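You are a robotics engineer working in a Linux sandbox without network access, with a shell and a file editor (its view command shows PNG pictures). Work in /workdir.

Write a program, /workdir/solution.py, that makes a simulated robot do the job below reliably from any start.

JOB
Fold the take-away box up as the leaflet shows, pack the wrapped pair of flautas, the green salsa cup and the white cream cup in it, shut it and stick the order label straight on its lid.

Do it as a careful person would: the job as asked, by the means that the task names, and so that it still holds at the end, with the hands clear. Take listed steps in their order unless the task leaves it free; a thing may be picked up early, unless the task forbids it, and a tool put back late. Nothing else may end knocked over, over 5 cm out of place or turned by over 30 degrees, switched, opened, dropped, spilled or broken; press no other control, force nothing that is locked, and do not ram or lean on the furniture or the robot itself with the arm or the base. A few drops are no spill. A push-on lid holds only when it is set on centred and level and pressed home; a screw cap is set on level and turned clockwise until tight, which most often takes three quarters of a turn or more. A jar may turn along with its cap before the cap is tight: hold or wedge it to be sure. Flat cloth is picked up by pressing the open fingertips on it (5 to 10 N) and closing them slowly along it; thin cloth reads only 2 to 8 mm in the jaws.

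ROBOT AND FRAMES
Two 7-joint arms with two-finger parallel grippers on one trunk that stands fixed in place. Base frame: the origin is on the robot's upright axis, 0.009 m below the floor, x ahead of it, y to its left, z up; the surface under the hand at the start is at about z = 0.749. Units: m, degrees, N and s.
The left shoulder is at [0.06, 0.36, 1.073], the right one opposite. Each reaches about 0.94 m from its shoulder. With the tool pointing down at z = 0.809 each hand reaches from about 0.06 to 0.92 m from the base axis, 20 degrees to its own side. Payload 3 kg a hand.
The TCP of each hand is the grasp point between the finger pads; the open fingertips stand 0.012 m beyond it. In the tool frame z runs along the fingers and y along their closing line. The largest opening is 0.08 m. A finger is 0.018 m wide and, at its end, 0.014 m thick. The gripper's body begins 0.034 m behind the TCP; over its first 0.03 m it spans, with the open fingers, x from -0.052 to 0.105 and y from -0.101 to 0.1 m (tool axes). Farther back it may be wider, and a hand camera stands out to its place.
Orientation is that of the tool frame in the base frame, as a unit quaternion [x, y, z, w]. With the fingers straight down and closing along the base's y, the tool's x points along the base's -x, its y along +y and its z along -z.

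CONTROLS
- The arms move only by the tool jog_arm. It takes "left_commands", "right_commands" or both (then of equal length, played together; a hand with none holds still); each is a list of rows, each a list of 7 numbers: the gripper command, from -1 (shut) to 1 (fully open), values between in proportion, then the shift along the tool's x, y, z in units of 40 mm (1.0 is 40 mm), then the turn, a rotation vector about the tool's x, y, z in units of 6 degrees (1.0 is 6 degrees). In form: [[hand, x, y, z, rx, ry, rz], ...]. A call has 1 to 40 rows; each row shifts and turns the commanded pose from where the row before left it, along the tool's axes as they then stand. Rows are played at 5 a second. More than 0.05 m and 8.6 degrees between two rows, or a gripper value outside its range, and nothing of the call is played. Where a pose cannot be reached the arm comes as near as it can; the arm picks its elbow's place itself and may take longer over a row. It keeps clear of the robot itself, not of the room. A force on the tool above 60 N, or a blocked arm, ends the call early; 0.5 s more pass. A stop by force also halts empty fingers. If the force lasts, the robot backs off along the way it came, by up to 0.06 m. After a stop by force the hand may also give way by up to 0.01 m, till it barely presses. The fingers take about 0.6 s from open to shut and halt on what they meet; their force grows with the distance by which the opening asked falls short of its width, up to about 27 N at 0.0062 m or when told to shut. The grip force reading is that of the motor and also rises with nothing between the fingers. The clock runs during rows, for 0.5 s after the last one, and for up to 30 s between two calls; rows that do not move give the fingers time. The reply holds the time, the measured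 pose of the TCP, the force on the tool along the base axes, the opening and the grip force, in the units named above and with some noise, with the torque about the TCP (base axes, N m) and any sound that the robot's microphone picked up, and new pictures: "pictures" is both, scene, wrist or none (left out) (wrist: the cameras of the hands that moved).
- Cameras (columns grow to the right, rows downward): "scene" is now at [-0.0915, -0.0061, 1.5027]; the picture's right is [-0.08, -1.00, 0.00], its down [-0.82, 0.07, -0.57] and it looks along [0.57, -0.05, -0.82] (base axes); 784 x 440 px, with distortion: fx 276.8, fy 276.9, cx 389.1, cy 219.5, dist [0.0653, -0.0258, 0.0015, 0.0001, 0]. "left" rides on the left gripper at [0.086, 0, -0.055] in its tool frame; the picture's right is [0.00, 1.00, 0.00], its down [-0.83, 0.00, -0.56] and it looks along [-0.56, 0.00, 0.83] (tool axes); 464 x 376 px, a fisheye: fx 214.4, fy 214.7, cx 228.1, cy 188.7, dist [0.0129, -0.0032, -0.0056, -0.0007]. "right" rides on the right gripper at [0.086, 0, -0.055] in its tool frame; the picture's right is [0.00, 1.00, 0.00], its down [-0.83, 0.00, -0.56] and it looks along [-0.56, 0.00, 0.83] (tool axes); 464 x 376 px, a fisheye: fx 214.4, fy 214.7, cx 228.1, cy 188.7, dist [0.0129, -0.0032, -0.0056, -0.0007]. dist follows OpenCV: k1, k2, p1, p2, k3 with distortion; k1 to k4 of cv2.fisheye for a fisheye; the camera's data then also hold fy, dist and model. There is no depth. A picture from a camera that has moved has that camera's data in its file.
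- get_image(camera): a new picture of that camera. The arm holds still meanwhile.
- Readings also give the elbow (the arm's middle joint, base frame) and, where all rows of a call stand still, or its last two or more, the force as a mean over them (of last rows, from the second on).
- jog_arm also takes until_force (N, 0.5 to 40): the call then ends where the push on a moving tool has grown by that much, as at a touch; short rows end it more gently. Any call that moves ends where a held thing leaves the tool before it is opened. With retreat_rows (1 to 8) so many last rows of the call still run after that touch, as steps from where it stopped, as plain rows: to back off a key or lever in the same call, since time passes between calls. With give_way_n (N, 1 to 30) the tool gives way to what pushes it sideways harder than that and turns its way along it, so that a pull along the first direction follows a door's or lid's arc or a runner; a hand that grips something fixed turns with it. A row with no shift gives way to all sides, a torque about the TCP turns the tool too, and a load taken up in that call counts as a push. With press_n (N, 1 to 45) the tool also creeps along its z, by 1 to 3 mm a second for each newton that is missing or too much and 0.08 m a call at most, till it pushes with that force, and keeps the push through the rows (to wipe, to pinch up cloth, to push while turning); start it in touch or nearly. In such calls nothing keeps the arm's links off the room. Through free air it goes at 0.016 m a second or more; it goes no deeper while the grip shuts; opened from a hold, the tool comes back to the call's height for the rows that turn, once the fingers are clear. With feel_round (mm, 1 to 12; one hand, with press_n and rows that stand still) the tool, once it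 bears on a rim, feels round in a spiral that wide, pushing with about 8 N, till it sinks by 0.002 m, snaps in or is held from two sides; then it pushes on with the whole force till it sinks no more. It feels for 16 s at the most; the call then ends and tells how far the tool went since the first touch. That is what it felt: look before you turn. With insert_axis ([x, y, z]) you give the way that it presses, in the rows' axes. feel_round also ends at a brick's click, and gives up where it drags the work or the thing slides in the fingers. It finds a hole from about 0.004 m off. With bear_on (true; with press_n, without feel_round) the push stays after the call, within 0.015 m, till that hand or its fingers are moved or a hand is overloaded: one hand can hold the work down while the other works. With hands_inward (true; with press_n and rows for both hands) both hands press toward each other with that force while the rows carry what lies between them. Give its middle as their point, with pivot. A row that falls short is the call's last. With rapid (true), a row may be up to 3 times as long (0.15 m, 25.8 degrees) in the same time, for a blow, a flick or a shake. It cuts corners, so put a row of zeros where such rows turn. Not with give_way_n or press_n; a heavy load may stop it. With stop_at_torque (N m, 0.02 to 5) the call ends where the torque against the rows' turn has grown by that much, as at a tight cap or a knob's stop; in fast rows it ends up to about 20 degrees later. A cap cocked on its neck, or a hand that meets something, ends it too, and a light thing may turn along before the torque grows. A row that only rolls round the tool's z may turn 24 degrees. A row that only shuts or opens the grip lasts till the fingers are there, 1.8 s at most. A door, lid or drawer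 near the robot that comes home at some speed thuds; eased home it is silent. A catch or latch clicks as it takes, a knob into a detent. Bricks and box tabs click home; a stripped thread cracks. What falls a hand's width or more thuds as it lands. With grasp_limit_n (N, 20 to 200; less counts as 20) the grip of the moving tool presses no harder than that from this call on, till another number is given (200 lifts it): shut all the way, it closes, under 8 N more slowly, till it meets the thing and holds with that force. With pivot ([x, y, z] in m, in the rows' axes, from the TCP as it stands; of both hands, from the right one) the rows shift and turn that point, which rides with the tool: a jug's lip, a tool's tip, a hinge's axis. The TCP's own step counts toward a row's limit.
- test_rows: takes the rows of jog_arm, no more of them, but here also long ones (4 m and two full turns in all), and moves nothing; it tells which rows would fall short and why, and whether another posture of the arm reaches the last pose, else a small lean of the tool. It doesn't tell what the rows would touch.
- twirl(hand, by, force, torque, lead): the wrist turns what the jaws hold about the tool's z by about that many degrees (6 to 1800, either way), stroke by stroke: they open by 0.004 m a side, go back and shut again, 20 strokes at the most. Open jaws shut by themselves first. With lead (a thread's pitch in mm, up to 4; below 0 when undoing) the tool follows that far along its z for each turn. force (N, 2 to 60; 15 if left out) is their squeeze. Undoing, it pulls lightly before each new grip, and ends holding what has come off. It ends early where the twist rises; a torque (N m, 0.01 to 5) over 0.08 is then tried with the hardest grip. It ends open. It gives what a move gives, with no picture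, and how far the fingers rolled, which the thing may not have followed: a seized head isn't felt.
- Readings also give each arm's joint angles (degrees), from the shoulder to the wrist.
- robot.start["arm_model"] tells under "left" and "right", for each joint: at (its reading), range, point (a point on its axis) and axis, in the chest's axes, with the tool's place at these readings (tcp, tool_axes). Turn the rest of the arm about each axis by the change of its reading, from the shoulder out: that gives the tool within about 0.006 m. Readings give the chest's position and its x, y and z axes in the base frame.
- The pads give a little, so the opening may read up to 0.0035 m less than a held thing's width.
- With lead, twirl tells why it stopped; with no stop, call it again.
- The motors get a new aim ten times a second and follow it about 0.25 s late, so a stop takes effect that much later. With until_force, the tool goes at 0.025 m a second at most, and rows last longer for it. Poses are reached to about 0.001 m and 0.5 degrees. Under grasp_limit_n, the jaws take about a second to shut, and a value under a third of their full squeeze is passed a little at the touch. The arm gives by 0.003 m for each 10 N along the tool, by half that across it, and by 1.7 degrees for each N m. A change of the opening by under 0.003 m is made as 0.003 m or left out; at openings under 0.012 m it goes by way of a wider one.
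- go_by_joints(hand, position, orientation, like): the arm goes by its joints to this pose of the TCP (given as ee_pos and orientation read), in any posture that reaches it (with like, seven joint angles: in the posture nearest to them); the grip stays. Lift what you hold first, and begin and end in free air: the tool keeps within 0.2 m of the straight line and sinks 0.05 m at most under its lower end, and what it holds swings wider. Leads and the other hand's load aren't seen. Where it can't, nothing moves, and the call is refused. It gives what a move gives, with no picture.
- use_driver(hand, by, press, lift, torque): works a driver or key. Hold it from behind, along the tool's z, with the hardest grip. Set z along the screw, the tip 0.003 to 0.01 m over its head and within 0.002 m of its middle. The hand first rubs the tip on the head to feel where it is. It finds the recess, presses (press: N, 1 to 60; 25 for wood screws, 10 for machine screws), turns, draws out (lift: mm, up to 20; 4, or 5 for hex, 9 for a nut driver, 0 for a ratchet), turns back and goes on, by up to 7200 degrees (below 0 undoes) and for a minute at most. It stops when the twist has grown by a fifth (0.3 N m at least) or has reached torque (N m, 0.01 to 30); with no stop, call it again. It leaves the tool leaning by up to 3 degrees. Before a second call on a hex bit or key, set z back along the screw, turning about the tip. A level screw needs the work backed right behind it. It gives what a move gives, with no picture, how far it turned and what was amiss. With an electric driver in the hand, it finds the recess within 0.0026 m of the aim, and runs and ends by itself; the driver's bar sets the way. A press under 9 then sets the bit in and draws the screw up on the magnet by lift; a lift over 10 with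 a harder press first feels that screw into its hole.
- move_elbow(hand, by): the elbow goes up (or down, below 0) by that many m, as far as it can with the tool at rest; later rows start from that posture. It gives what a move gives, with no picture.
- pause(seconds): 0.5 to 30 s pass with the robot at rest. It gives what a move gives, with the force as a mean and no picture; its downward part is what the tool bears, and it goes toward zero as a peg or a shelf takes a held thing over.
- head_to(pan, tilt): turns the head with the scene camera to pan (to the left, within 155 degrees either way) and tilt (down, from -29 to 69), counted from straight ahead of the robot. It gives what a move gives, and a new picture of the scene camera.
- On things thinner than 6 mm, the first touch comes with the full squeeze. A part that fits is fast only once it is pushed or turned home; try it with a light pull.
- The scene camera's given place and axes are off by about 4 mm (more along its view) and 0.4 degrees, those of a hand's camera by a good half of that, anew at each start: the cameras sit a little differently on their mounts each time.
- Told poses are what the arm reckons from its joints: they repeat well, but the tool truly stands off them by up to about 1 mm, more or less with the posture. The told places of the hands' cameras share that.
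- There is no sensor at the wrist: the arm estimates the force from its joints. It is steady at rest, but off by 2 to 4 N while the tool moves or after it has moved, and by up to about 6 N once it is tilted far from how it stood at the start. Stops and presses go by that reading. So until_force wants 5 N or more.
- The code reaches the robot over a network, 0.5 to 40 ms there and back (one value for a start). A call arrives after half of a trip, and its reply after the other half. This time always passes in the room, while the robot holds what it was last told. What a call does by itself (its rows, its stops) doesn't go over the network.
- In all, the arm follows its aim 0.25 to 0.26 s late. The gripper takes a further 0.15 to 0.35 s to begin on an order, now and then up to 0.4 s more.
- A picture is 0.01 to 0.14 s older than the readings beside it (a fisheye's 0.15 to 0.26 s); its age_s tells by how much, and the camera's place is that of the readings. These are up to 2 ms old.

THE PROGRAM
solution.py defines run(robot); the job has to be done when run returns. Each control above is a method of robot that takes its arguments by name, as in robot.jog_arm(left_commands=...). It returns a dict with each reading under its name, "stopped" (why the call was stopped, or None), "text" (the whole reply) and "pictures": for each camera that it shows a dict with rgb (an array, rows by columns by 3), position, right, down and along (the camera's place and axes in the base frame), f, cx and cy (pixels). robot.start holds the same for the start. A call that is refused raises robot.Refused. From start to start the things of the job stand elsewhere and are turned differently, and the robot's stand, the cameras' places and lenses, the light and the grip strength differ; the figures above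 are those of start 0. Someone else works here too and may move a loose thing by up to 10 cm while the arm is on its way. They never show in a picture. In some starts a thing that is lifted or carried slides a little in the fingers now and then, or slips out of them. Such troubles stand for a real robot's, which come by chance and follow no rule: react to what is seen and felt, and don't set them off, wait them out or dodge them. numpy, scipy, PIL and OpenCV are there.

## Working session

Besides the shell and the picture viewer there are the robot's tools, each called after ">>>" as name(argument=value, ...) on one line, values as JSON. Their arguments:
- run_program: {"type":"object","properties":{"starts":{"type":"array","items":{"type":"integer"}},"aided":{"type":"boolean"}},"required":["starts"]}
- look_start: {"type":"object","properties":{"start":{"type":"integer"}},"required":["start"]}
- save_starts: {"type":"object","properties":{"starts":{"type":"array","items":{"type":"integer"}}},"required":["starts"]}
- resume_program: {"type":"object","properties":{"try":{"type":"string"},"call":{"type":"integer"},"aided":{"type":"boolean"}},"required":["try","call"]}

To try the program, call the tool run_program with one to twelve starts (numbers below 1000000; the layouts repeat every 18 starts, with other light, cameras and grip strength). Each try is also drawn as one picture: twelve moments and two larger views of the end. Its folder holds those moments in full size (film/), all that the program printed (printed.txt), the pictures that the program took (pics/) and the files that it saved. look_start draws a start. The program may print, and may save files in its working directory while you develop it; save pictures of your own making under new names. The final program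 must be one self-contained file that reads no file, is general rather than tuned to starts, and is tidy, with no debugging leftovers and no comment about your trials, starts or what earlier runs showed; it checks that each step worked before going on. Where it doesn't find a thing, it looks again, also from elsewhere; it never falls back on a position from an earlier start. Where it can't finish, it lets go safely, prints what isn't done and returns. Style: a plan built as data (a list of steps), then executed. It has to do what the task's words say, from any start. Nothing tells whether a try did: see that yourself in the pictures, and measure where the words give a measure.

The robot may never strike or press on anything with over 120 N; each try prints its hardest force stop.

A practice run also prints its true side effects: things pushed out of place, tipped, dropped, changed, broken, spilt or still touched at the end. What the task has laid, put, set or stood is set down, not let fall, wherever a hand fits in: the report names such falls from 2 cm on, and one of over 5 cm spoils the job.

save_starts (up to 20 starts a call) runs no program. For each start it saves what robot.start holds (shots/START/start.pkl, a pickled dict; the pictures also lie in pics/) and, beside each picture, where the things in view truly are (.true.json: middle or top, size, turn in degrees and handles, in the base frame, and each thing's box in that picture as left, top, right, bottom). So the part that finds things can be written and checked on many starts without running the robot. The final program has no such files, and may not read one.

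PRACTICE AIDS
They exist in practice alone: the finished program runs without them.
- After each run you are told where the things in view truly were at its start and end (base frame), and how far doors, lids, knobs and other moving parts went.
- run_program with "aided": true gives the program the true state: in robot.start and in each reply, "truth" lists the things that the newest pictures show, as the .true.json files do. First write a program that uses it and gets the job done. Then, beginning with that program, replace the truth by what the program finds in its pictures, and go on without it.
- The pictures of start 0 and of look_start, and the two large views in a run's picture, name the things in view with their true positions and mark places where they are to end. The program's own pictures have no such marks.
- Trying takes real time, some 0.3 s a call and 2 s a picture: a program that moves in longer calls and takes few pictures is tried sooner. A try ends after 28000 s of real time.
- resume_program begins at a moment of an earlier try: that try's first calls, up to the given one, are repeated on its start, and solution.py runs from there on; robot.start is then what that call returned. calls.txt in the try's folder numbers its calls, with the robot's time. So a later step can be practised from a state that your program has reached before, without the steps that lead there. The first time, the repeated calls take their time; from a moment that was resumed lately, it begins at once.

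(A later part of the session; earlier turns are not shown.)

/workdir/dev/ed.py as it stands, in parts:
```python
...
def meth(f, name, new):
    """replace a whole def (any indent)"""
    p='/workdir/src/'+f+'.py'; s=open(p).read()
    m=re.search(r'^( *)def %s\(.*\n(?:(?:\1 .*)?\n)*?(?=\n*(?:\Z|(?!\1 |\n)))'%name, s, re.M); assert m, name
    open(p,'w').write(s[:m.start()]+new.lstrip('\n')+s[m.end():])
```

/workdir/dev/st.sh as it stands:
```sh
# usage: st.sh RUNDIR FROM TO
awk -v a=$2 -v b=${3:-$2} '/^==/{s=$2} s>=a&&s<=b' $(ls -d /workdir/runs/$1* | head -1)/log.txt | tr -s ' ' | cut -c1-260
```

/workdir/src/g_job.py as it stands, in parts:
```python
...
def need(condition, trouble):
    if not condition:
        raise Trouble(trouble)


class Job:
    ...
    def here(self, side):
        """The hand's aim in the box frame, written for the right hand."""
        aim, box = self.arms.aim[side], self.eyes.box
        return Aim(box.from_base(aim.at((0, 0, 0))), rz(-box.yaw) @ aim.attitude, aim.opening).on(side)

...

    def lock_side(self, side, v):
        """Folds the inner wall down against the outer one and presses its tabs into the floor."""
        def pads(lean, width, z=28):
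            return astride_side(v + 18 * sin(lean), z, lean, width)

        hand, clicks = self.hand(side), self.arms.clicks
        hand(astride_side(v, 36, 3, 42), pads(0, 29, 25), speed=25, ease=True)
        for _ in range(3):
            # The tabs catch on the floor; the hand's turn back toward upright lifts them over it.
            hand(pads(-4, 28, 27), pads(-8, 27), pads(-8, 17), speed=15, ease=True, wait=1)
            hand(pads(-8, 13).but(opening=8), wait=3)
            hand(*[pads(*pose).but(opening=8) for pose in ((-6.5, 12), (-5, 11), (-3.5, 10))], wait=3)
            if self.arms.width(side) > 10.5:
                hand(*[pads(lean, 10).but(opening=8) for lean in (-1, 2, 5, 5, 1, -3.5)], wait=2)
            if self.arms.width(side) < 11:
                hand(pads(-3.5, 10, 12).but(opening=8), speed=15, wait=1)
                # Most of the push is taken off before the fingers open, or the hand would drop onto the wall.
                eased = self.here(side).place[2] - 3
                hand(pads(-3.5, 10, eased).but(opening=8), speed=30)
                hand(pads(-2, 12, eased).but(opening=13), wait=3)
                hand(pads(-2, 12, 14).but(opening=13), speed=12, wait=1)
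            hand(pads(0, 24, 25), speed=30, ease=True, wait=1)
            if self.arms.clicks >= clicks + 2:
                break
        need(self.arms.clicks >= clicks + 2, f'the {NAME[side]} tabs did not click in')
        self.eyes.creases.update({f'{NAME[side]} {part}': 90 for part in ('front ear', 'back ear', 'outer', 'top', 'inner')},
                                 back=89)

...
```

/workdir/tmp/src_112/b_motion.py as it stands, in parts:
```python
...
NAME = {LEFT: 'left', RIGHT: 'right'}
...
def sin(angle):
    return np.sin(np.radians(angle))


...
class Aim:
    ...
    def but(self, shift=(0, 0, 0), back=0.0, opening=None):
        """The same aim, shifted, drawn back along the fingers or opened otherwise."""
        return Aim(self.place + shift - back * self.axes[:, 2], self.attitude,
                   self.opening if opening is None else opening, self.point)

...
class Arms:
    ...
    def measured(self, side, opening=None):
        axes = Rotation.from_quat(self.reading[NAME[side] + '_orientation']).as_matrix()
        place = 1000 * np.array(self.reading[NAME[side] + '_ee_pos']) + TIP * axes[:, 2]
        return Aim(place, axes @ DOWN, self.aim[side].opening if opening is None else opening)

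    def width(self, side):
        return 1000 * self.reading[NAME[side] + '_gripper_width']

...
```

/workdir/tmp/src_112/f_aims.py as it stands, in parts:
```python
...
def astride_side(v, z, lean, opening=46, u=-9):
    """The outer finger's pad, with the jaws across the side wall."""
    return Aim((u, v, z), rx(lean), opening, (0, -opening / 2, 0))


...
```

```bash
cd /workdir && for s in 24 34 57 63 60; do sh dev/st.sh 117_start$s 8; done; sh dev/st.sh 117_start57 13; for s in 26 24; do sh dev/st.sh 116_start$s 8; done; sh dev/st.sh 116_start20 13
```

```text
== 8 lock the right side @92
 t157 R[-9 -94 25] d[1 -2 3] w29.0 g4 F[2 -5 10] 
 t159 R[-9 -96 28] d[1 -0 2] w20.6 g29 
 t160 R[-9 -96 28] d[0 -3 2] w11.0 g24 F[1 -6 6] 
 t162 R[-9 -95 28] d[-0 -2 1] w9.6 g18 F[1 -6 3] 
 t164 R[-9 -95 12] d[1 -2 12] w9.9 g20 F[-5 -15 34] heard: click, click 
 t165 R[-9 -95 9] d[1 -2 12] w9.9 g20 F[-3 -11 37] 
 t166 R[-9 -94 9] d[1 -2 11] w12.8 F[-11 -14 45] stopped in row 3 (right hand): the force on the tool passed its limit at 65 N (the readings are from after the stop); the commanded pose is now the measured one 
TROUBLE stopped in row 3 (right hand): the force on the tool passed its limit at 65 N (the readings are from after the stop); the commanded pose is now the measured one
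 look 9 left right box[0 4 2] y1 t0 BW=90 RIW=86 RWT=93 tab[90.8 1.5]
GAVE UP
== 8 lock the right side @92
 t157 R[-9 -94 25] d[1 -2 3] w28.3 g5 F[-1 -9 8] 
 t160 R[-9 -96 28] w18.2 g11 F[-1 -8 5] 
 t161 R[-9 -96 28] d[0 -2 0] w10.9 g21 F[0 -11 5] 
 t163 R[-9 -95 28] d[-0 -2 -0] w9.9 g16 F[-1 -9 2] 
 t164 R[-9 -95 12] d[1 -1 8] w9.9 g17 F[-3 -14 25] heard: click, click 
 t165 R[-9 -95 9] d[1 -1 12] w10.1 g18 F[-5 -15 33] 
 t166 R[-9 -94 9] d[1 -1 11] w13.3 F[-6 -11 33] stopped in row 3 (right hand): the force on the tool passed its limit at 73 N (the readings are from after the stop); the commanded pose is now the measured one 
TROUBLE stopped in row 3 (right hand): the force on the tool passed its limit at 73 N (the readings are from after the stop); the commanded pose is now the measured one
 look 9 left right box[3 5 1] y1 t0 BW=90 RIW=86 RWT=93 tab[90.8 1.4]
GAVE UP
== 8 lock the right side @92
 t158 R[-9 -94 25] d[1 -1 2] w27.7 g4 F[-1 -7 6] 
 t160 R[-9 -96 28] d[1 2 2] w23.5 g45 
 t162 R[-9 -96 28] d[0 2 3] w21.8 g47 
 t164 R[-9 -95 28] d[1 1 3] w14.1 g44 
 t166 R[-9 -95 28] w9.7 g22 F[-2 -6 3] 
 t168 R[-9 -95 12] d[1 -1 10] w9.7 g22 F[-7 -10 28] 
 t168 R[-9 -95 9] d[1 -1 12] w9.9 g23 F[-7 -14 37] heard: click, click 
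 t170 R[-9 -94 9] d[1 -0 11] w12.8 F[-5 -12 29] 
 t171 R[-9 -94 14] d[1 -0 5] w12.8 F[-1 -7 15] 
 t172 R[-9 -94 25] d[0 -2 -2] w24.4 g3 F[1 -6 -4] 
== 8 lock the right side @92
 t158 R[-9 -94 25] w28.8 
 t160 R[-9 -96 28] w24.8 g34 
 t161 R[-9 -96 28] d[0 2 1] w24.1 g32 
 t163 R[-9 -95 28] w17.6 g29 
 t165 R[-9 -95 28] d[1 -0 2] w13.0 g36 
 t166 R[-9 -94 25] d[0 -2 1] w24.5 g3 F[-2 -5 5] 
 t170 R[-9 -96 28] d[1 -2 -0] w17.6 g7 
 t171 R[-9 -96 28] d[1 -2 -0] w10.8 g21 
 t173 R[-9 -95 28] d[1 -2 -0] w9.7 g16 
 t175 R[-9 -95 12] d[2 -1 9] w10.1 g18 F[-7 -11 30] 
 t175 R[-9 -95 9] d[2 -1 12] w10.1 g18 F[-8 -12 37] 
 t177 R[-9 -94 9] d[2 -1 11] w13.0 F[-9 -11 31] heard: click, click 
 t178 R[-9 -94 14] d[2 -1 6] w13.0 F[-5 -6 16] 
 t179 R[-9 -94 25] d[1 -2 -1] w24.5 F[-0 -5 -2] 
== 8 lock the right side @93
 t161 R[-9 -94 25] d[-0 -0 2] w29.0 g3 
 t164 R[-9 -96 28] d[-1 1 2] w20.3 g35 
 t165 R[-9 -96 28] d[-0 2 3] w17.5 g42 
 t167 R[-9 -95 28] w9.8 g19 
 t169 R[-9 -95 12] d[0 -1 9] w9.8 g20 F[-3 -7 26] 
 t170 R[-9 -95 9] d[0 -1 12] w9.8 g20 F[-4 -9 34] heard: click, click 
 t171 R[-9 -94 9] d[1 -0 10] w12.9 F[-3 -5 27] 
 t173 R[-9 -94 14] d[1 -0 5] w12.9 F[1 -3 13] 
 t174 R[-9 -94 25] d[-1 -2 -1] w24.5 
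== 13 lock the left side @137
 t238 L[-9 100 25] w27.3 
 t240 L[-9 103 28] d[1 -2 2] w21.0 g32 F[0 -4 5] 
 t242 L[-9 103 28] d[1 -3 3] w17.8 g51 F[1 -4 7] 
 t243 L[-9 101 28] w9.5 g18 
 t245 L[-9 101 12] d[2 0 10] w9.7 g18 F[-3 7 27] 
 t246 L[-9 101 9] d[2 0 12] w9.7 g20 F[-5 9 33] heard: click, click 
 t247 L[-9 101 9] d[2 0 11] w12.6 F[-5 9 29] 
 t248 L[-9 101 14] d[2 0 5] w12.6 F[-1 5 16] 
 t250 L[-9 100 25] w23.7 
== 8 lock the right side @92
 t159 R[-9 -94 25] d[1 -3 2] w27.6 g6 F[1 -9 10] 
 t161 R[-9 -96 28] w18.9 g19 F[0 -6 2] 
 t163 R[-9 -96 28] d[0 -3 1] w10.9 g32 F[1 -8 5] 
 t164 R[-9 -95 28] d[1 -2 0] w9.6 g24 F[1 -7 3] 
 t166 R[-9 -95 12] d[1 -1 12] w9.9 g26 F[-7 -16 36] heard: click, click 
 t167 R[-9 -94 14] d[1 -2 6] w13.0 stopped in row 2 (right hand): the force on the tool passed its limit at 60 N (the readings are from after the stop); the commanded pose is now the measured one 
TROUBLE stopped in row 2 (right hand): the force on the tool passed its limit at 60 N (the readings are from after the stop); the commanded pose is now the measured one
 look 9 left right box[-0 4 2] y1 t0 BW=89 tab[90.8 1.9]
GAVE UP
== 8 lock the right side @93
 t161 R[-9 -94 25] d[1 -2 4] w29.3 g3 F[1 -8 11] 
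 t164 R[-9 -96 28] d[1 0 2] w21.2 g31 
 t165 R[-9 -96 28] d[0 -0 2] w16.8 g36 F[1 -3 6] 
 t167 R[-9 -95 28] d[-0 -2 1] w9.6 g24 F[1 -6 6] 
 t169 R[-9 -95 12] d[0 -2 14] w9.9 g26 F[-8 -14 44] heard: click, click 
 t170 R[-9 -94 14] d[-1 -3 5] w13.0 F[-4 -8 18] stopped in row 3 (right hand): the force on the tool passed its limit at 92 N (the readings are from after the stop); the commanded pose is now the measured one 
TROUBLE stopped in row 3 (right hand): the force on the tool passed its limit at 92 N (the readings are from after the stop); the commanded pose is now the measured one
 look 9 left right box[1 4 2] y0 t0 BW=90 RIW=86 RWT=93 tab[90.8 1.5]
GAVE UP
== 13 lock the left side @136
 t230 L[-9 100 25] d[-0 -1 2] w28.6 
 t232 L[-9 103 28] d[-0 -2 3] w19.9 g31 
 t234 L[-9 103 28] d[1 -2 4] w16.2 g42 
 t235 L[-9 101 28] d[0 -0 2] w9.5 g20 
 t237 L[-9 101 12] d[1 -1 16] w9.7 g22 F[-6 9 31] heard: click, click 
 t238 L[-9 101 14] d[-0 -0 6] w12.8 F[-1 1 13] stopped in row 3 (left hand): the force on the tool passed its limit at 60 N (the readings are from after the stop); the commanded pose is now the measured one 
TROUBLE stopped in row 3 (left hand): the force on the tool passed its limit at 60 N (the readings are from after the stop); the commanded pose is now the measured one
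 look 11 left right box[-2 -1 1] y-0 t0 BW=89 LIW=88 LWT=92 tab[91.0 1.6]
GAVE UP
```

```bash
cd /workdir && cat src/b_motion.py; grep -n "def astride_side" -A14 src/f_aims.py
```

```text
# ---------------------------------------------------------------- poses and motion

LEFT, RIGHT = 1, -1
NAME = {LEFT: 'left', RIGHT: 'right'}
SHOULDER = {LEFT: np.array([60.0, 360.0]), RIGHT: np.array([60.0, -360.0])}
TIP = 12.0
HOLDING_FORCE, NO_LIMIT = 35, 200
DOWN = np.diag([-1.0, 1.0, -1.0])
MIRROR = np.diag([1.0, -1.0, 1.0])


class Trouble(Exception):
    """A step did not go as planned."""


def sin(angle):
    return np.sin(np.radians(angle))


def cos(angle):
    return np.cos(np.radians(angle))


def wrap(angle, period=360.0):
    return (angle + period / 2) % period - period / 2


def rx(a):
    return np.array([[1, 0, 0], [0, cos(a), -sin(a)], [0, sin(a), cos(a)]])


def ry(a):
    return np.array([[cos(a), 0, sin(a)], [0, 1, 0], [-sin(a), 0, cos(a)]])


def rz(a):
    return np.array([[cos(a), -sin(a), 0], [sin(a), cos(a), 0], [0, 0, 1]])


def turn_between(a, b):
    """The rotation vector, in a's axes, that turns a into b."""
    return Rotation.from_matrix(a.T @ b).as_rotvec(degrees=True)


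class Aim:
    """A place for a point of the hand, with the hand's attitude and opening.

    The attitude is the turn from the upright hand that has its camera toward -x.
    The point is given in tool axes from the middle between the fingertips.
    """

    def __init__(self, place, attitude, opening=0.0, point=(0, 0, 0)):
        self.place = np.array(place, float)
        self.attitude = attitude
        self.opening = opening
        self.point = np.array(point, float)

    @property
    def axes(self):
        return self.attitude @ DOWN

    def at(self, point):
        return self.place + self.axes @ (np.array(point, float) - self.point)

    def but(self, shift=(0, 0, 0), back=0.0, opening=None):
        """The same aim, shifted, drawn back along the fingers or opened otherwise."""
        return Aim(self.place + shift - back * self.axes[:, 2], self.attitude,
                   self.opening if opening is None else opening, self.point)

    def turned(self, turn, about):
        return Aim(turn @ (self.place - about) + about, turn @ self.attitude, self.opening, self.point)

    def on(self, side):
        """This aim, written for the right side, on the given side."""
        if side == RIGHT:
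            return self
        return Aim(MIRROR @ self.place, MIRROR @ self.attitude @ MIRROR, self.opening, MIRROR @ self.point)


class Frame:
    """An upright frame on the table."""

    def __init__(self, x, y, z, yaw):
        self.origin = np.array([x, y, z], float)
        self.yaw = float(yaw)

    def to_base(self, points):
        return np.asarray(points, float) @ rz(self.yaw).T + self.origin

    def from_base(self, points):
        return (np.asarray(points, float) - self.origin) @ rz(self.yaw)

    def gap(self, other):
        """How far a point 60 mm from the origin may move on the way to the other frame."""
        return np.linalg.norm(self.origin - other.origin) + 60 * abs(sin(self.yaw - other.yaw))

    def aim(self, aim):
        return Aim(self.to_base(aim.place), rz(self.yaw) @ aim.attitude, aim.opening, aim.point)


BASE = Frame(0, 0, 0, 0)


def lean_and_yaw(attitude, side):
    """Splits an attitude into a lean and a yaw within the wrist's range on that side."""
    up = attitude[:, 2]
    axis = np.array([-up[1], up[0], 0.0])
    lean = axis * np.arctan2(np.hypot(*up[:2]), up[2]) / max(np.hypot(*up[:2]), 1e-9)
    rest = Rotation.from_rotvec(-lean).as_matrix() @ attitude
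    return lean, wrap(np.degrees(np.arctan2(rest[1, 0], rest[0, 0])) + 45 * side) - 45 * side


def row(start, end):
    """The jog row that leads from one aim to the next."""
    shift = (end.at((0, 0, -TIP)) - start.at((0, 0, -TIP))) @ start.axes
    return [end.opening / 40 - 1, *(shift / 40), *(turn_between(start.axes, end.axes) / 6)]


def between(side, start, end, count, ease=False):
    """So many evenly spaced aims from start to end. With ease the opening changes evenly too."""
    (lean0, yaw0), (lean1, yaw1) = lean_and_yaw(start.attitude, side), lean_and_yaw(end.attitude, side)
    origin, opening = start.at(end.point), start.opening if ease else end.opening
    return [Aim(origin + share * (end.place - origin),
                Rotation.from_rotvec(lean0 + share * (lean1 - lean0)).as_matrix() @ rz(yaw0 + share * (yaw1 - yaw0)),
                opening + share * (end.opening - opening), end.point) for share in np.arange(1, count + 1) / count]


def row_count(side, start, end, speed, ease):
    way = max(np.linalg.norm(end.place - start.at(end.point)), ease * abs(end.opening - start.opening))
    count = max(1, int(np.ceil(way / (speed / 5))))
    while True:
        aims = [start] + between(side, start, end, count)
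        rows = np.array([row(a, b) for a, b in zip(aims, aims[1:])])
        if np.linalg.norm(rows[:, 1:4], axis=1).max() < 1.15 and np.linalg.norm(rows[:, 4:], axis=1).max() < 1.35:
            return count
        count += 1


class Arms:
    """Plays lists of aims as rows, and keeps the commanded poses and the last readings."""

    def __init__(self, robot):
        self.robot = robot
        self.reading = robot.start
        self.clicks = 0
        self.aim = {side: self.measured(side, min(self.width(side), 80.0)) for side in NAME}

    def measured(self, side, opening=None):
        axes = Rotation.from_quat(self.reading[NAME[side] + '_orientation']).as_matrix()
        place = 1000 * np.array(self.reading[NAME[side] + '_ee_pos']) + TIP * axes[:, 2]
        return Aim(place, axes @ DOWN, self.aim[side].opening if opening is None else opening)

    def width(self, side):
        return 1000 * self.reading[NAME[side] + '_gripper_width']

    def squeeze(self, side):
        return self.reading[NAME[side] + '_grasp_force']

    def force(self, side):
        return np.array(self.reading.get(NAME[side] + '_mean force', self.reading[NAME[side] + '_force']))

    def take(self, reply):
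        """Keeps a reply's readings and tells why its call was stopped, if it was."""
        self.reading = reply
        self.clicks += sum(line.count('click') for line in reply['text'].splitlines() if line.startswith('heard'))
        return reply['stopped']

    def rest(self, seconds):
        self.take(self.robot.pause(seconds=seconds))

    def steps(self, paths, speed, ease=False):
        """One aim a row for each hand, so that the hands pass their aims in step."""
        paths = {side: [self.aim[side]] + path for side, path in paths.items()}
        steps = {side: [] for side in paths}
        for i in range(max(map(len, paths.values())) - 1):
            legs = {side: (path[min(i, len(path) - 1)], path[min(i + 1, len(path) - 1)]) for side, path in paths.items()}
            count = max(row_count(side, *leg, speed, ease) for side, leg in legs.items())
            for side, leg in legs.items():
                steps[side] += between(side, *leg, count, ease)
        if ease:  # the fingers lag behind the arm, so they get their orders a row early
            steps = {side: [a.but(opening=b.opening) for a, b in zip(aims, aims[1:] + aims[-1:])]
                     for side, aims in steps.items()}
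        return steps

    def arrive(self, side, aims):
        """Notes the commanded pose. Rows are relative, so it is taken from the readings where it may have strayed."""
        aim, now = aims[-1], self.measured(side, aims[-1].opening)
        way, miss = (np.linalg.norm(now.place - other.at((0, 0, 0))) for other in (self.aim[side], aim))
        fell_short = re.search(NAME[side] + ' hand out of reach', self.reading['text'])
        free = np.linalg.norm(self.force(side)) < 6
        strayed = miss > 1.2 or np.linalg.norm(turn_between(aim.axes, now.axes)) > 0.8
        self.aim[side] = now if strayed and (free and way > 80 or fell_short and (free or miss > 8)) else aim

    def move(self, paths, frame=BASE, speed=240.0, wait=0, ease=False, **options):
        """Leads the hands through their lists of aims. Tells whether a touch ended it."""
        steps = self.steps({side: [frame.aim(aim) for aim in path] for side, path in paths.items()}, speed, ease)
        steps = {side: aims + aims[-1:] * wait for side, aims in steps.items()}
        if all(aims[0].opening for aims in steps.values()):
            options['grasp_limit_n'] = NO_LIMIT
        while any(steps.values()):
            commands = {NAME[side] + '_commands': [row(a, b) for a, b in zip([self.aim[side]] + aims, aims[:40])]
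                        for side, aims in steps.items()}
            stop = self.take(self.robot.jog_arm(**commands, **options))
            if not stop:
                for side, aims in steps.items():
                    self.arrive(side, aims[:40])
                steps = {side: aims[40:] for side, aims in steps.items()}
                continue
            asked, self.aim = self.aim, {side: self.measured(side, min(self.width(side), 80.0)) for side in NAME}
            for side in NAME:
                self.aim[side].opening = steps.get(side, [asked[side]])[-1].opening
            if 'until_force' in options and 'as much as was asked' in stop:
                return True
            if 'left the tool' not in stop:
                raise Trouble(stop)
            # Card that slides between open fingers is reported as lost; the grips are checked by their width.
            done = int(re.search(r'row (\d+)', stop).group(1)) if 'row ' in stop else 40
            rest = {side: steps[side][done:] or steps[side][-1:] if side in steps else [asked[side]] for side in NAME}
            steps = self.steps(rest, max(speed, 60.0))
        return False

    def settle_arm(self, side, aim, like):
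        """Takes the hand to an aim by the arm's joints, into a posture like the given one."""
        stop = self.take(self.robot.go_by_joints(
            hand=NAME[side], position=(aim.at((0, 0, -TIP)) / 1000).tolist(),
            orientation=Rotation.from_matrix(aim.axes).as_quat().tolist(), like=like))
        self.aim[side] = self.measured(side)
        if stop:
            raise Trouble(stop)

    def untwist(self, side):
        """Swings a free arm's elbow back into the upright plane; left alone it wanders into a joint's limit."""
        for _ in range(2):
            shoulder, lift, twist, *rest = map(float, self.reading[NAME[side] + '_joint angles'])
            if abs(twist) > 20:
                with suppress(self.robot.Refused):
                    self.settle_arm(side, self.aim[side], [shoulder + twist, lift, 0.0, *rest])
63:def astride_side(v, z, lean, opening=46, u=-9):
64-    """The outer finger's pad, with the jaws across the side wall."""
65-    return Aim((u, v, z), rx(lean), opening, (0, -opening / 2, 0))
66-
67-
68-def round_side_flap(rise, bend, opening=8, depth=35):
69-    """The jaws loosely round the inner wall, with the outer wall risen and the flap bent by these angles."""
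70-    slope = rise + bend
71-    return astride_side(-HALF_WIDTH - WALL * cos(rise) - depth * cos(slope) - 1.3 * sin(slope),
72-                        1.3 + WALL * sin(rise) + depth * sin(slope) - 1.3 * cos(slope), 96 - slope, opening, -5)
73-
74-
75-def at_wing(u, v, z=106):
76-    return Aim((u, v, z), rx(68) @ rz(90))
77-
```

```bash
cd /workdir && sed -n 1,175p src/g_job.py
```

```text
# ---------------------------------------------------------------- the work

Load = namedtuple('Load', 'width grip spot')


def both(*aims):
    return {side: list(aims) for side in NAME}


def need(condition, trouble):
    if not condition:
        raise Trouble(trouble)


class Job:
    """The steps of the job. Each raises Trouble where it did not work."""

    def __init__(self, robot):
        self.robot = robot
        self.arms = Arms(robot)
        self.eyes = Eyes(robot, self.arms)
        self.gauge_views, self.edge, self.work_x = [], None, None
        self.holder = None  # the side whose hand holds the box
        self.load = None  # the food in the left hand
        self.slips = 0  # how many times the food at hand slid out of the fingers
        self.label_slip = 0, 0  # how far the held label lies ahead and is turned

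    def move(self, paths, frame=None, **options):
        return self.arms.move({side: [aim.on(side) for aim in aims] for side, aims in paths.items()},
                              frame or self.eyes.box, **options)

    def hand(self, side, frame=None):
        return lambda *aims, **options: self.move({side: aims}, frame, **options)

    def stand_by(self, side, *aims):
        """Takes a free hand through open air to where it waits or looks."""
        self.hand(side)(*aims)
        self.arms.untwist(side)

    def here(self, side):
        """The hand's aim in the box frame, written for the right hand."""
        aim, box = self.arms.aim[side], self.eyes.box
        return Aim(box.from_base(aim.at((0, 0, 0))), rz(-box.yaw) @ aim.attitude, aim.opening).on(side)

    def see_box(self, sides, *loose):
        """Measures the box with the cameras of these free hands; where that fails, again from higher up."""
        cameras = [NAME[side] for side in sides]
        try:
            return self.eyes.find_box(self.eyes.look(*cameras), *loose)
        except Trouble:
            aims = {side: self.arms.aim[side] for side in sides}
            self.arms.move({side: [aim.but((0, 0, 80))] for side, aim in aims.items()}, speed=120)
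            views = self.eyes.look(*cameras, 'scene')
            return self.eyes.find_box(views, *loose)

    def box_moved(self, *sides):
        """Checks that the box still stands where it was, and follows it if not."""
        known = self.eyes.box
        if self.see_box(sides) > 6:
            return True
        self.eyes.box = known
        return False

    def search(self, side, places, height, find, what):
        """Looks down on one place after the other, till find gives something for the views and the place."""
        for place in places:
            self.arms.move({side: [looking_at(side, place, self.eyes.box.origin[2] + height)]})
            self.arms.untwist(side)
            found = find(self.eyes.look(NAME[side]), place)
            if found is not None:
                return found
        raise Trouble(f'the {what} is not to be seen')

    def holds(self, side, least, most, what):
        """Checks a grip by its width, and limits its force till the hand opens again."""
        need(least < self.arms.width(side) < most, f'the {NAME[side]} hand does not hold {what}')
        if self.arms.squeeze(side) > HOLDING_FORCE + 3:
            self.hand(side)(self.here(side), grasp_limit_n=HOLDING_FORCE)

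    def pinch(self, side, aim, what):
        """Grips a single card. The jaws first set it straight, since a plain shut halts on slanted card."""
        for openings in ((3.2,), (12, 4.2), (12, 3.2)):
            for opening in openings:
                self.hand(side)(aim.but(opening=opening), wait=4)
            self.hand(side)(aim.but(opening=0), wait=1)
            if self.arms.width(side) < 3.6:
                break
        self.holds(side, 1.5, 5, what)

    def roomy_place(self, x, left_reach, right_reach, y=-20.0):
        """The box's frame at that x, as near y as the board and the label feeder allow."""
        board, feeder = rim(self.eyes.board), rim(self.eyes.label.to_base(FEEDER))
        most = np.min(board[:, 1] - np.interp(board[:, 0] - x, *left_reach))
        least = np.max(feeder[:, 1] + np.interp(feeder[:, 0] - x, *right_reach))
        spare = np.clip((most - least) / 2, 0, 15)
        return Frame(x, min(max(y, least + spare), most - spare), self.eyes.box.origin[2], 0)

    def carry(self, side, left_reach, right_reach):
        """Takes the held box to where the next work has room. It is lifted a little, or its contents would wander."""
        hand, grip = self.hand(side), self.here(side)
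        hand(grip.but((0, 0, 2.5)))
        self.eyes.box = self.roomy_place(self.work_x, left_reach, right_reach)
        hand(grip.but((0, 0, 2.5)), speed=60)
        hand(grip)

    def back_off(self):
        """The hands that don't hold the box draw back along their fingers and rise."""
        clear = (self.eyes.box.origin[2] if self.eyes.box else 0) + 150
        for side in NAME:
            aim = self.arms.aim[side]
            if side != self.holder and aim.place[2] < clear:
                out = aim.but(back=50)
                self.arms.move({side: [out, out.but((0, 0, max(clear - out.place[2], 0)))]}, speed=80)

    def give_up(self):
        """Sets down what is carried, opens the hands and takes them clear."""
        if self.load:
            self.back_off()
            hand, grip = self.hand(LEFT, self.load.spot), self.load.grip
            hand(upright(0, 0, 120, grip), upright(0, 0, 40, grip), speed=100)
            hand(upright(0, 0, 2, grip), speed=15, until_force=6)
        self.holder = self.load = None
        self.arms.move({side: [aim.but(opening=min(self.arms.width(side) + 20, 80))] for side, aim in self.arms.aim.items()},
                       wait=4)
        self.back_off()

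    # ---- the flat blank

    def survey(self):
        """Finds the blank, the board, the label and the table's edge, and gauges the hand cameras on the blank."""
        eyes = self.eyes
        views = eyes.views_in(self.robot.start)
        for pan in (20, -20):
            if eyes.find_blank(views):
                break
            reply = self.robot.head_to(pan=pan, tilt=55)
            views += eyes.views_in(reply)
        need(eyes.box or eyes.find_blank(views), 'the flat box is not to be seen')
        scene = [view for view in views if view.camera == 'scene']
        middle = Frame(*eyes.box.to_base((60, 0, 0)), 0)
        over = {LEFT: middle.to_base((-30, 380, BOARD)), RIGHT: middle.to_base((-30, -380, FEEDER_HEIGHT))}
        board, label = eyes.find_board(scene, over[LEFT], 300), eyes.find_label(scene, over[RIGHT], 260)
        over = {LEFT: over[LEFT] if board is None else board.mean(0), RIGHT: label.origin if label else over[RIGHT]}
        self.arms.move({side: [looking_at(side, over[side], middle.origin[2] + 220)] for side in NAME})
        close = eyes.look('left', 'right')
        self.gauge_views = [view for view in views if view.camera != 'scene'] + close
        for aim in (upright(-40, -190, 260, 80, 90), upright(20, -150, 170, 80, 170)):
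            self.move(both(aim), middle)
            self.gauge_views += eyes.look('left', 'right')
        eyes.gauge(self.gauge_views, 15)

        table = eyes.box.origin[2]
        self.edge = find_table_edge(scene + self.gauge_views[4:], table) or find_table_edge(self.gauge_views, table)
        need(self.edge, "the table's edge is not to be seen")
        over[LEFT][2], over[RIGHT][2] = table + BOARD, table + FEEDER_HEIGHT
        eyes.board, eyes.label = eyes.find_board(close[:1], over[LEFT]), eyes.find_label(close[1:], over[RIGHT])
        if eyes.board is None:
            eyes.board = self.search(LEFT, round_about(over[LEFT]), 240, eyes.find_board, 'board')
        eyes.label = eyes.label or self.search(RIGHT, round_about(over[RIGHT]), 200, eyes.find_label, 'label')
        eyes.food = dict.fromkeys((FLAUTAS, SALSA, CREAM), Frame(*eyes.board.mean(0), 0))

    def slide_to_edge(self):
        """The hands, set into notches of the blank, slide it till its front wall overhangs the table."""
        def corners(*poses):
            return {side: [(in_corner(-side, *pose) if turned_right else in_gap(*pose)).but((0, 0, lift[side]))
                           for pose in poses] for side in NAME}

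        eyes, lift = self.eyes, dict.fromkeys(NAME, 0.0)
        turned_right = eyes.box.yaw < -12
        self.move(corners((130, 10)))
        self.see_box(NAME)
        for _ in range(4):
            self.move(corners((25, 10)))
```

```bash
cd /workdir && python - <<'E'
exec(open('dev/ed.py').read())
meth('g_job','lock_side','''    def lock_side(self, side, v):
        """Folds the inner wall down against the outer one and presses its tabs into the floor."""
        def pads(lean, width, z=28):
            return astride_side(v + 18 * sin(lean), z, lean, width)

        def push(aim, by):
            """The arm pushes the harder, the farther its aim lies below the hand."""
            height = self.arms.measured(side).place[2] - self.eyes.box.origin[2]
            hand(aim.but((0, 0, height - by - aim.place[2])), speed=25, wait=2)

        hand, locked = self.hand(side), self.arms.clicks + 2
        tight, loose = pads(-3.5, 10, 12).but(opening=8), pads(-2, 12).but(opening=13)
        hand(astride_side(v, 36, 3, 42), pads(0, 29, 25), speed=25, ease=True)
        for _ in range(3):
            # The tabs catch on the floor; the hand's turn back toward upright lifts them over it.
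            hand(pads(-4, 28, 27), pads(-8, 27), pads(-8, 17), speed=15, ease=True, wait=1)
            hand(pads(-8, 13).but(opening=8), wait=3)
            hand(*[pads(*pose).but(opening=8) for pose in ((-6.5, 12), (-5, 11), (-3.5, 10))], wait=3)
            if self.arms.width(side) > 10.5:
                hand(*[pads(lean, 10).but(opening=8) for lean in (-1, 2, 5, 5, 1, -3.5)], wait=2)
            if self.arms.width(side) < 11:
                hand(tight, speed=15, wait=1)
                # Pinched tightly, the tabs may miss their slots. The fingers open only under a light push.
                for aim, by in ((tight, 13), (tight, 5), (loose, 5), (loose, 10)):
                    if self.arms.clicks < locked:
                        push(aim, by)
                push(self.here(side), 0)
            hand(pads(0, 24, 25), speed=30, ease=True, wait=1)
            if self.arms.clicks >= locked:
                break
        need(self.arms.clicks >= locked, f'the {NAME[side]} tabs did not click in')
        self.eyes.creases.update({f'{NAME[side]} {part}': 90 for part in ('front ear', 'back ear', 'outer', 'top', 'inner')},
                                 back=89)
''')
E
python - <<'E'
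s=open('/workdir/src/g_job.py').read()
i=s.index('    def lock_side')
j=s.index('\n    def ',i+10)
print(s[j-300:j+200])
E
python dev/build.py last=14 trust= verbose=8,13; cat src/h_plan.py; cat dev/tail2.py
```

```text
lf.arms.clicks >= locked:
                break
        need(self.arms.clicks >= locked, f'the {NAME[side]} tabs did not click in')
        self.eyes.creases.update({f'{NAME[side]} {part}': 90 for part in ('front ear', 'back ear', 'outer', 'top', 'inner')},
                                 back=89)

    def change_hands(self):
        left, right, grip = self.hand(LEFT), self.hand(RIGHT), HOLDS[LEFT][0]
        along = self.here(RIGHT).place[0] - grip.place[0]
        right(grip.but((along, 0, 0


# ---------------------------------------------------------------- the plan

Step = namedtuple('Step', 'what action arguments tries')


def step(what, action, *arguments, tries=1):
    return Step(what, action, arguments, tries)


PLAN = [
    step('survey the table', Job.survey, tries=2),
    step('slide the flat box to the table edge', Job.slide_to_edge, tries=4),
    step('take the front wall', Job.take_front_wall),
    step('bend the back and front walls up', Job.bend_back_wall),
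    step('hold the front wall', Job.hold_front_wall),
    step('fold the right ears', Job.fold_ears, RIGHT, tries=2),
    step('raise the right side', Job.raise_side, RIGHT),
    step('square the right side', Job.square_first_side),
    step('lock the right side', Job.lock_side, RIGHT, -93.5),
    step('change hands', Job.change_hands),
    step('fold the left ears', Job.fold_ears, LEFT, tries=2),
    step('raise the left side', Job.raise_side, LEFT),
    step('stand the left side', Job.stand_second_side),
    step('lock the left side', Job.lock_side, LEFT, -100),
    step('let go', Job.unclamp, LEFT),
    step('hold the left wall', Job.clamp, LEFT, tries=3),
    step('make room', Job.carry, LEFT, SHUT_BOX, WING_WORK),
    step('fold the right wing', Job.fold_wing, RIGHT, tries=3),
    step('let go', Job.unclamp, LEFT),
    step('hold the right wall', Job.clamp, RIGHT, tries=3),
    step('make room', Job.carry, RIGHT, OVER_BOARD, WALL_GRIP),
    step('fold the left wing', Job.fold_wing, LEFT, tries=3),
    step('make room', Job.carry, RIGHT, PACKING, WALL_GRIP),
    step('fold the tuck flap', Job.fold_tuck),
    step('let go', Job.unclamp, RIGHT),
    step('pack the flautas', Job.pack_flautas, tries=4),
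    step('push the flautas to the back', Job.push_flautas, tries=3),
    step('pack the salsa cup', Job.pack_cup, SALSA, 30, tries=4),
    step('pack the cream cup', Job.pack_cup, CREAM, -30, tries=4),
    step('hold the right wall', Job.clamp, RIGHT, tries=3),
    step('make room', Job.carry, RIGHT, SHUT_BOX, LABEL_WORK),
    step('raise the lid', Job.raise_lid),
    step('shut the lid', Job.shut_lid),
    step('check the lid', Job.check_lid),
    step('take the label', Job.take_label, tries=2),
    step('lay the label', Job.lay_label),
    step('press the label', Job.press_label),
    step('check the lid', Job.check_lid),
]


def perform(job, planned):
    """Tries a step as often as the plan allows. Tells whether it worked."""
    for attempt in range(planned.tries):
        try:
            if attempt:
                job.back_off()
            planned.action(job, *planned.arguments)
            return True
        except (Trouble, job.robot.Refused) as trouble:
            print(f'Trying to {planned.what}: {trouble}')
    return False


def run(robot):
    job = Job(robot)
    for index, planned in enumerate(PLAN):
        if not perform(job, planned):
            print('Not done:', ', '.join(later.what for later in PLAN[index:]))
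            perform(job, step('let go', Job.give_up, tries=2))
            return
    print('The box is folded, packed, shut and labelled.')


# ---- dev only
import pickle, base64, copy, traceback
np.set_printoptions(precision=1, suppress=True, linewidth=200)
LOG = open('log.txt', 'w')
CUR = [0, '']
def log(*a): print(*a, file=LOG, flush=True)
def short(n): return ''.join(w[0] for w in n.split()[2:]).upper()
TRUE_NAME = {FLAUTAS: 'wrapped pair of flautas', SALSA: 'green salsa cup', CREAM: 'white cream cup'}
CREASE = {'front': 'FW', 'back': 'BW', 'lid': 'L', 'tuck': 'TF', **{f'{s} {p}': s[0].upper() + c for s in ('left', 'right') for p, c in
          (('front ear', 'FE'), ('back ear', 'BE'), ('wing', 'LW'), ('outer', 'OW'), ('top', 'WT'), ('inner', 'IW'))}}
class Spy:
    def __init__(s, r): s.r = r; s.n = 0; s.T = {}; s.all = {t['name']: t for t in r.start.get('truth', [])}; s.start = r.start; s.Refused = r.Refused; s.fake = type(r).__name__ == 'Fake'
    def __getattr__(s, k):
        def f(**kw):
            s.n += 1; o = getattr(s.r, k)(**kw)
            if k == 'go_by_joints': log('   by joints', kw['hand'], fmt(o[kw['hand'] + '_joint angles']), o['stopped'])
            if k == 'get_image': s.T.update({t['name']: t for t in o.get('truth', [])}); s.all.update(s.T)
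            return o
        return f
def fmt(a): return '[' + ' '.join('%.0f' % x for x in a) + ']'
def true_box(T, near):
    b = T.get('take-away box'); ang = {short(t['name']): t['now'] for t in T.values() if 'now' in t}
    F = None
    if b and b['tilt'] < 5: F = Frame(*1000 * np.array(b['centre'][:2]), near.origin[2], near.yaw + wrap(b['yaw'] + 90 - near.yaw, 180))
    for n, off in (('front wall', (-61.5, 0)), ('back wall', (61.5, 0)), ('right outer wall', (0, -98.3)), ('left outer wall', (0, 98.3))):
        t = T.get('take-away box ' + n)
        if t and not F and not b:
            yaw = near.yaw + wrap(np.degrees(np.arctan2(t['axis'][1], t['axis'][0])) - near.yaw, 90)
            F = Frame(*(1000 * np.array(t['pivot'][:2]) - rz(yaw)[:2, :2] @ off), near.origin[2], yaw)
    l = T.get('take-away box lid')
    if F and l and 'BW' not in ang:
        d = F.from_base(1000 * np.array(l['pivot'])); ang['BW'] = np.degrees(np.arctan2(d[2] - 1.3, d[0] - 61.5))
    for n in ('left', 'right'):
        e = T.get('take-away box %s back ear' % n)
        if F and e and 'BW' not in ang:
            d = F.from_base(1000 * np.array(e['centre'])); ang['BW'] = np.degrees(np.arctan2(d[2] - 1.3, d[0] - 61.5) - np.arctan2(27.5 * sin(e['now']), 30.7))
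    return F, ang
def state_line(T, F):
    if F is None: return ''
    G, ang = true_box(T, F); b = T.get('take-away box'); o = []
    if b: o.append('box%s y%.0f t%s' % (fmt(F.from_base(1000 * np.array(b['centre']))), wrap(b['yaw'] + 90 - F.yaw, 180), b['tilt']))
    elif G: o.append('box~%s y%.0f' % (fmt(F.from_base(G.origin)[:2]), G.yaw - F.yaw))
    o += sorted('%s=%.0f' % kv for kv in ang.items() if abs(kv[1]) > 1.5 and (abs(kv[1] - 90) > 1.5 or kv[0] in ('BW', 'L')))
    for h in 'LR':
        if h + 'WT' in ang and h + 'IW' in ang and 'lock' in CUR[1] and (h == 'L') == ('left' in CUR[1]):
            a = np.cumsum([ang.get(h + 'OW', 90), ang[h + 'WT'], ang[h + 'IW']]); o.append('tab[%.1f %.1f]' % (98.3 + cos(a) @ (63, 6.7, 62.5), 1.3 + sin(a) @ (63, 6.7, 62.5)))
    for k, n in (*TRUE_NAME.items(), ('label', 'order label')):
        t = T.get(n)
        if t and (np.abs(F.from_base(1000 * np.array(t['centre']))[1]) < 120 or t['tilt'] > 3): o.append('%s%s y%.0f t%s' % (k[:5], fmt(F.from_base(1000 * np.array(t['centre']))), wrap(t['yaw'] + 90 - F.yaw, 180), t['tilt']))
    return ' '.join(o)
def run(robot):
    spy = Spy(robot); job = Job(spy); A, E = job.arms, job.eyes; cur = CUR; looks = []
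    if spy.fake: globals()["need"] = lambda *a: None; E.find_held_flautas = lambda *a: 0
    move0, look0, box0, food0, label0, fitl0, gauge0 = A.move, E.look, E.find_box, E.find_food, E.find_label, E.fit_label, E.gauge
    def move(paths, frame=BASE, **kw):
        try: return move0(paths, frame, **kw)
        finally:
            known = ('stops so far', 't:', 'left_', 'right_', 'chest', 'head', 'left joints', 'right joints')
            ex = ' | '.join(l[:200] for l in A.reading['text'].split('\n') if l and not l.startswith(known))
            ex = re.sub(r'the force on the tool changed by as much.*', 'TOUCH', ex); o = []
            for h, p in paths.items():
                a = frame.aim(p[-1]); m = A.measured(h); d = frame.from_base(m.at(a.point)) - p[-1].place; f = A.force(h) @ rz(frame.yaw)
                o.append('%s%s%s w%.1f%s%s' % (NAME[h][0].upper(), fmt(p[-1].place), ' d' + fmt(d) if np.abs(d).max() > 1.6 else '', A.width(h), ' g%.0f' % A.reading[NAME[h] + '_grasp_force'] if A.reading[NAME[h] + '_grasp_force'] > 2 and A.width(h) > 4 else '', ' F' + fmt(f) if np.abs(f).max() > 5 else ''))
                print(h, list(m.place), Rotation.from_matrix(m.axes).as_quat().tolist(), list(A.reading[NAME[h] + '_joint angles']), file=open('joints.txt', 'a'))
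            st = ''
            if cur[0] in VERBOSE and not spy.fake:
                spy.T = {}; spy.get_image(camera=NAME[h]); st = ':: ' + state_line(spy.T, E.box)
            log(' t%.0f' % A.reading['t'], ' '.join(o), ex, st)
    def look(*c):
        spy.T = {}
        if spy.fake: return []
        V = look0(*c); log('   look', len(looks), *c, state_line(spy.T, E.box))
        looks.append(1); hands = {n: vars(A.measured(h, A.width(h))) for h, n in NAME.items()}
        pickle.dump(dict(step=cur[:], pics={v.camera: v.lens for v in V}, hands=hands, T=spy.T, mounts=E.mounts, box=E.box and vars(E.box), creases=E.creases), open('look%03d.pkl' % (len(looks) - 1), 'wb'))
        return V
    def find_box(V, *loose, **kw):
        if spy.fake: E.creases.update({n: E.creases.get(n, 0) for n in loose}); return 0
        old = E.box; oldc = dict(E.creases); G, ang = true_box(spy.T, old)
        try: r = box0(V, *loose, **kw)
        except Trouble as e:
            log('   SIGHT FAILED', e); r = 0
            if 'box' not in TRUST: raise
        log('   box', fmt([*E.box.origin[:2], E.box.yaw]), 'moved %.0f' % r, 'err %s' % np.r_[G.from_base(E.box.origin)[:2], E.box.yaw - G.yaw] if G else '', ' '.join('%s %.0f/%.0f' % (CREASE[n], E.creases.get(n, 0), ang.get(CREASE[n], np.nan)) for n in loose))
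        if 'box' in TRUST:
            E.creases.update({n: ang.get(CREASE[n], oldc.get(n, 0)) for n in loose})
            if not G: E.box = old; r = 0
            elif G.gap(E.box) > 2: E.box = G; r = G.gap(old)
        return r
    def thing(n, z, dy=0):
        t = spy.all.get(n); return t and Frame(*1000 * np.array(t['centre'][:2]), z, t['yaw'] + dy)
    def find_food(V, name, middle, reach, *p):
        G = thing(TRUE_NAME[name], middle[2])
        if G and name != FLAUTAS: G.yaw = 0
        if spy.fake and reach == 15: return None
        if spy.fake: return G if np.linalg.norm(G.origin - middle) < 200 else Frame(*middle, 90)
        F = food0(V, name, middle, reach, *p)
        log('   ' + name, F and fmt([*F.origin[:2], F.yaw]), 'err %s' % np.r_[(F.origin - G.origin)[:2], wrap(F.yaw - G.yaw, 180)] if F and G else '')
        return G if 'food' in TRUST and G and reach != 15 else F
    def label_by(f, z):
        def g(V, *a):
            G = thing('order label', z(*a), 90)
            if spy.fake: return G if 'press' not in cur[1] else a[0]
            F = f(V, *a); log('   label', F and fmt([*F.origin[:2], F.yaw]), 'err %s' % np.r_[(F.origin - G.origin)[:2], wrap(F.yaw - G.yaw, 180)] if F and G else '')
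            return G if 'label' in TRUST and G else F
        return g
    def gauge(V, k):
        if not V: return
        gauge0(V, k); b = spy.all.get('take-away box')
        log('   gauge', np.r_[E.box.origin, E.box.yaw], 'err %s' % np.r_[E.box.origin - 1000 * np.array([*b['centre'][:2], b['foot_top_z'][0]]), wrap(E.box.yaw - b['yaw'] - 90, 180)] if b else '', E.mounts['left'], E.mounts['right'])
    board0 = E.find_board
    def find_board(V, middle, reach=160):
        t = spy.all.get('pink prep board'); G = t and thing('pink prep board', middle[2]).to_base(rectangle(*np.outer(t['size'][:2], (-500, 500)).ravel()))
        if spy.fake: return G
        F = board0(V, middle, reach); log('   board', F is not None and fmt(F.mean(0)), 'err %s' % np.linalg.norm(F[:, None] - G, axis=2).min(1) if t and F is not None else '')
        return G if t and 'food' in TRUST else F
    E.find_board = find_board
    held0 = E.find_held_label
    def find_held_label(V, g):
        if spy.fake: return g
        F = held0(V, g); log('   held', F and np.r_[g.from_base(F.origin)[:2], F.yaw - g.yaw]); return F
    E.find_held_label = find_held_label
    cup0 = E.measure_cup
    def measure_cup(V, F):
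        if spy.fake: return 55
        D = cup0(V, F); t = spy.all.get('green salsa cup'); log('   cup D %.1f' % D, t and 1000 * t['size'][0], len(V)); return D
    E.measure_cup = measure_cup
    A.move, E.look, E.find_box, E.find_food, E.gauge = move, look, find_box, find_food, gauge
    E.find_label, E.fit_label = label_by(label0, lambda m, *r: m[2]), label_by(fitl0, lambda f, *a: f.origin[2])
    enc = lambda o: ('F', vars(o)) if isinstance(o, Frame) else ('A', vars(o)) if isinstance(o, Aim) else {k: enc(v) for k, v in o.items()} if isinstance(o, dict) else [enc(v) for v in o] if isinstance(o, tuple) else o
    def dec(o):
        if isinstance(o, tuple) and isinstance(o[0], str): x = object.__new__({'F': Frame, 'A': Aim}[o[0]]); vars(x).update(o[1]); return x
        return {k: dec(v) for k, v in o.items()} if isinstance(o, dict) else tuple(map(dec, o)) if isinstance(o, list) else o
    parts = lambda: [{k: enc(v) for k, v in vars(o).items() if not callable(v) and k not in ('robot', 'arms', 'eyes', 'reading', 'gauge_views')} for o in (job, A, E)]
    if STATE:
        spy.n, S = pickle.loads(base64.b64decode(STATE))
        for o, s in zip((job, A, E), S): vars(o).update(dec(s))
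    for i, P in list(enumerate(PLAN))[FIRST:LAST + 1]:
        cur[:] = i, P.what; log('== %d %s @%d' % (i, P.what, spy.n)); pickle.dump((spy.n, parts()), open('state%02d.pkl' % i, 'wb'))
        def action(*a):
            try: P.action(*a)
            except Exception as e:
                log('TROUBLE', e if isinstance(e, Trouble) else traceback.format_exc()); look('left', 'right'); raise
        try: ok = perform(job, P._replace(action=action))
        except Exception: ok = False
        if not ok: log('GAVE UP'); return
        if i == 0: log('   edge', job.edge.origin, job.edge.yaw)
    log('END', state_line(spy.all, E.box))
```

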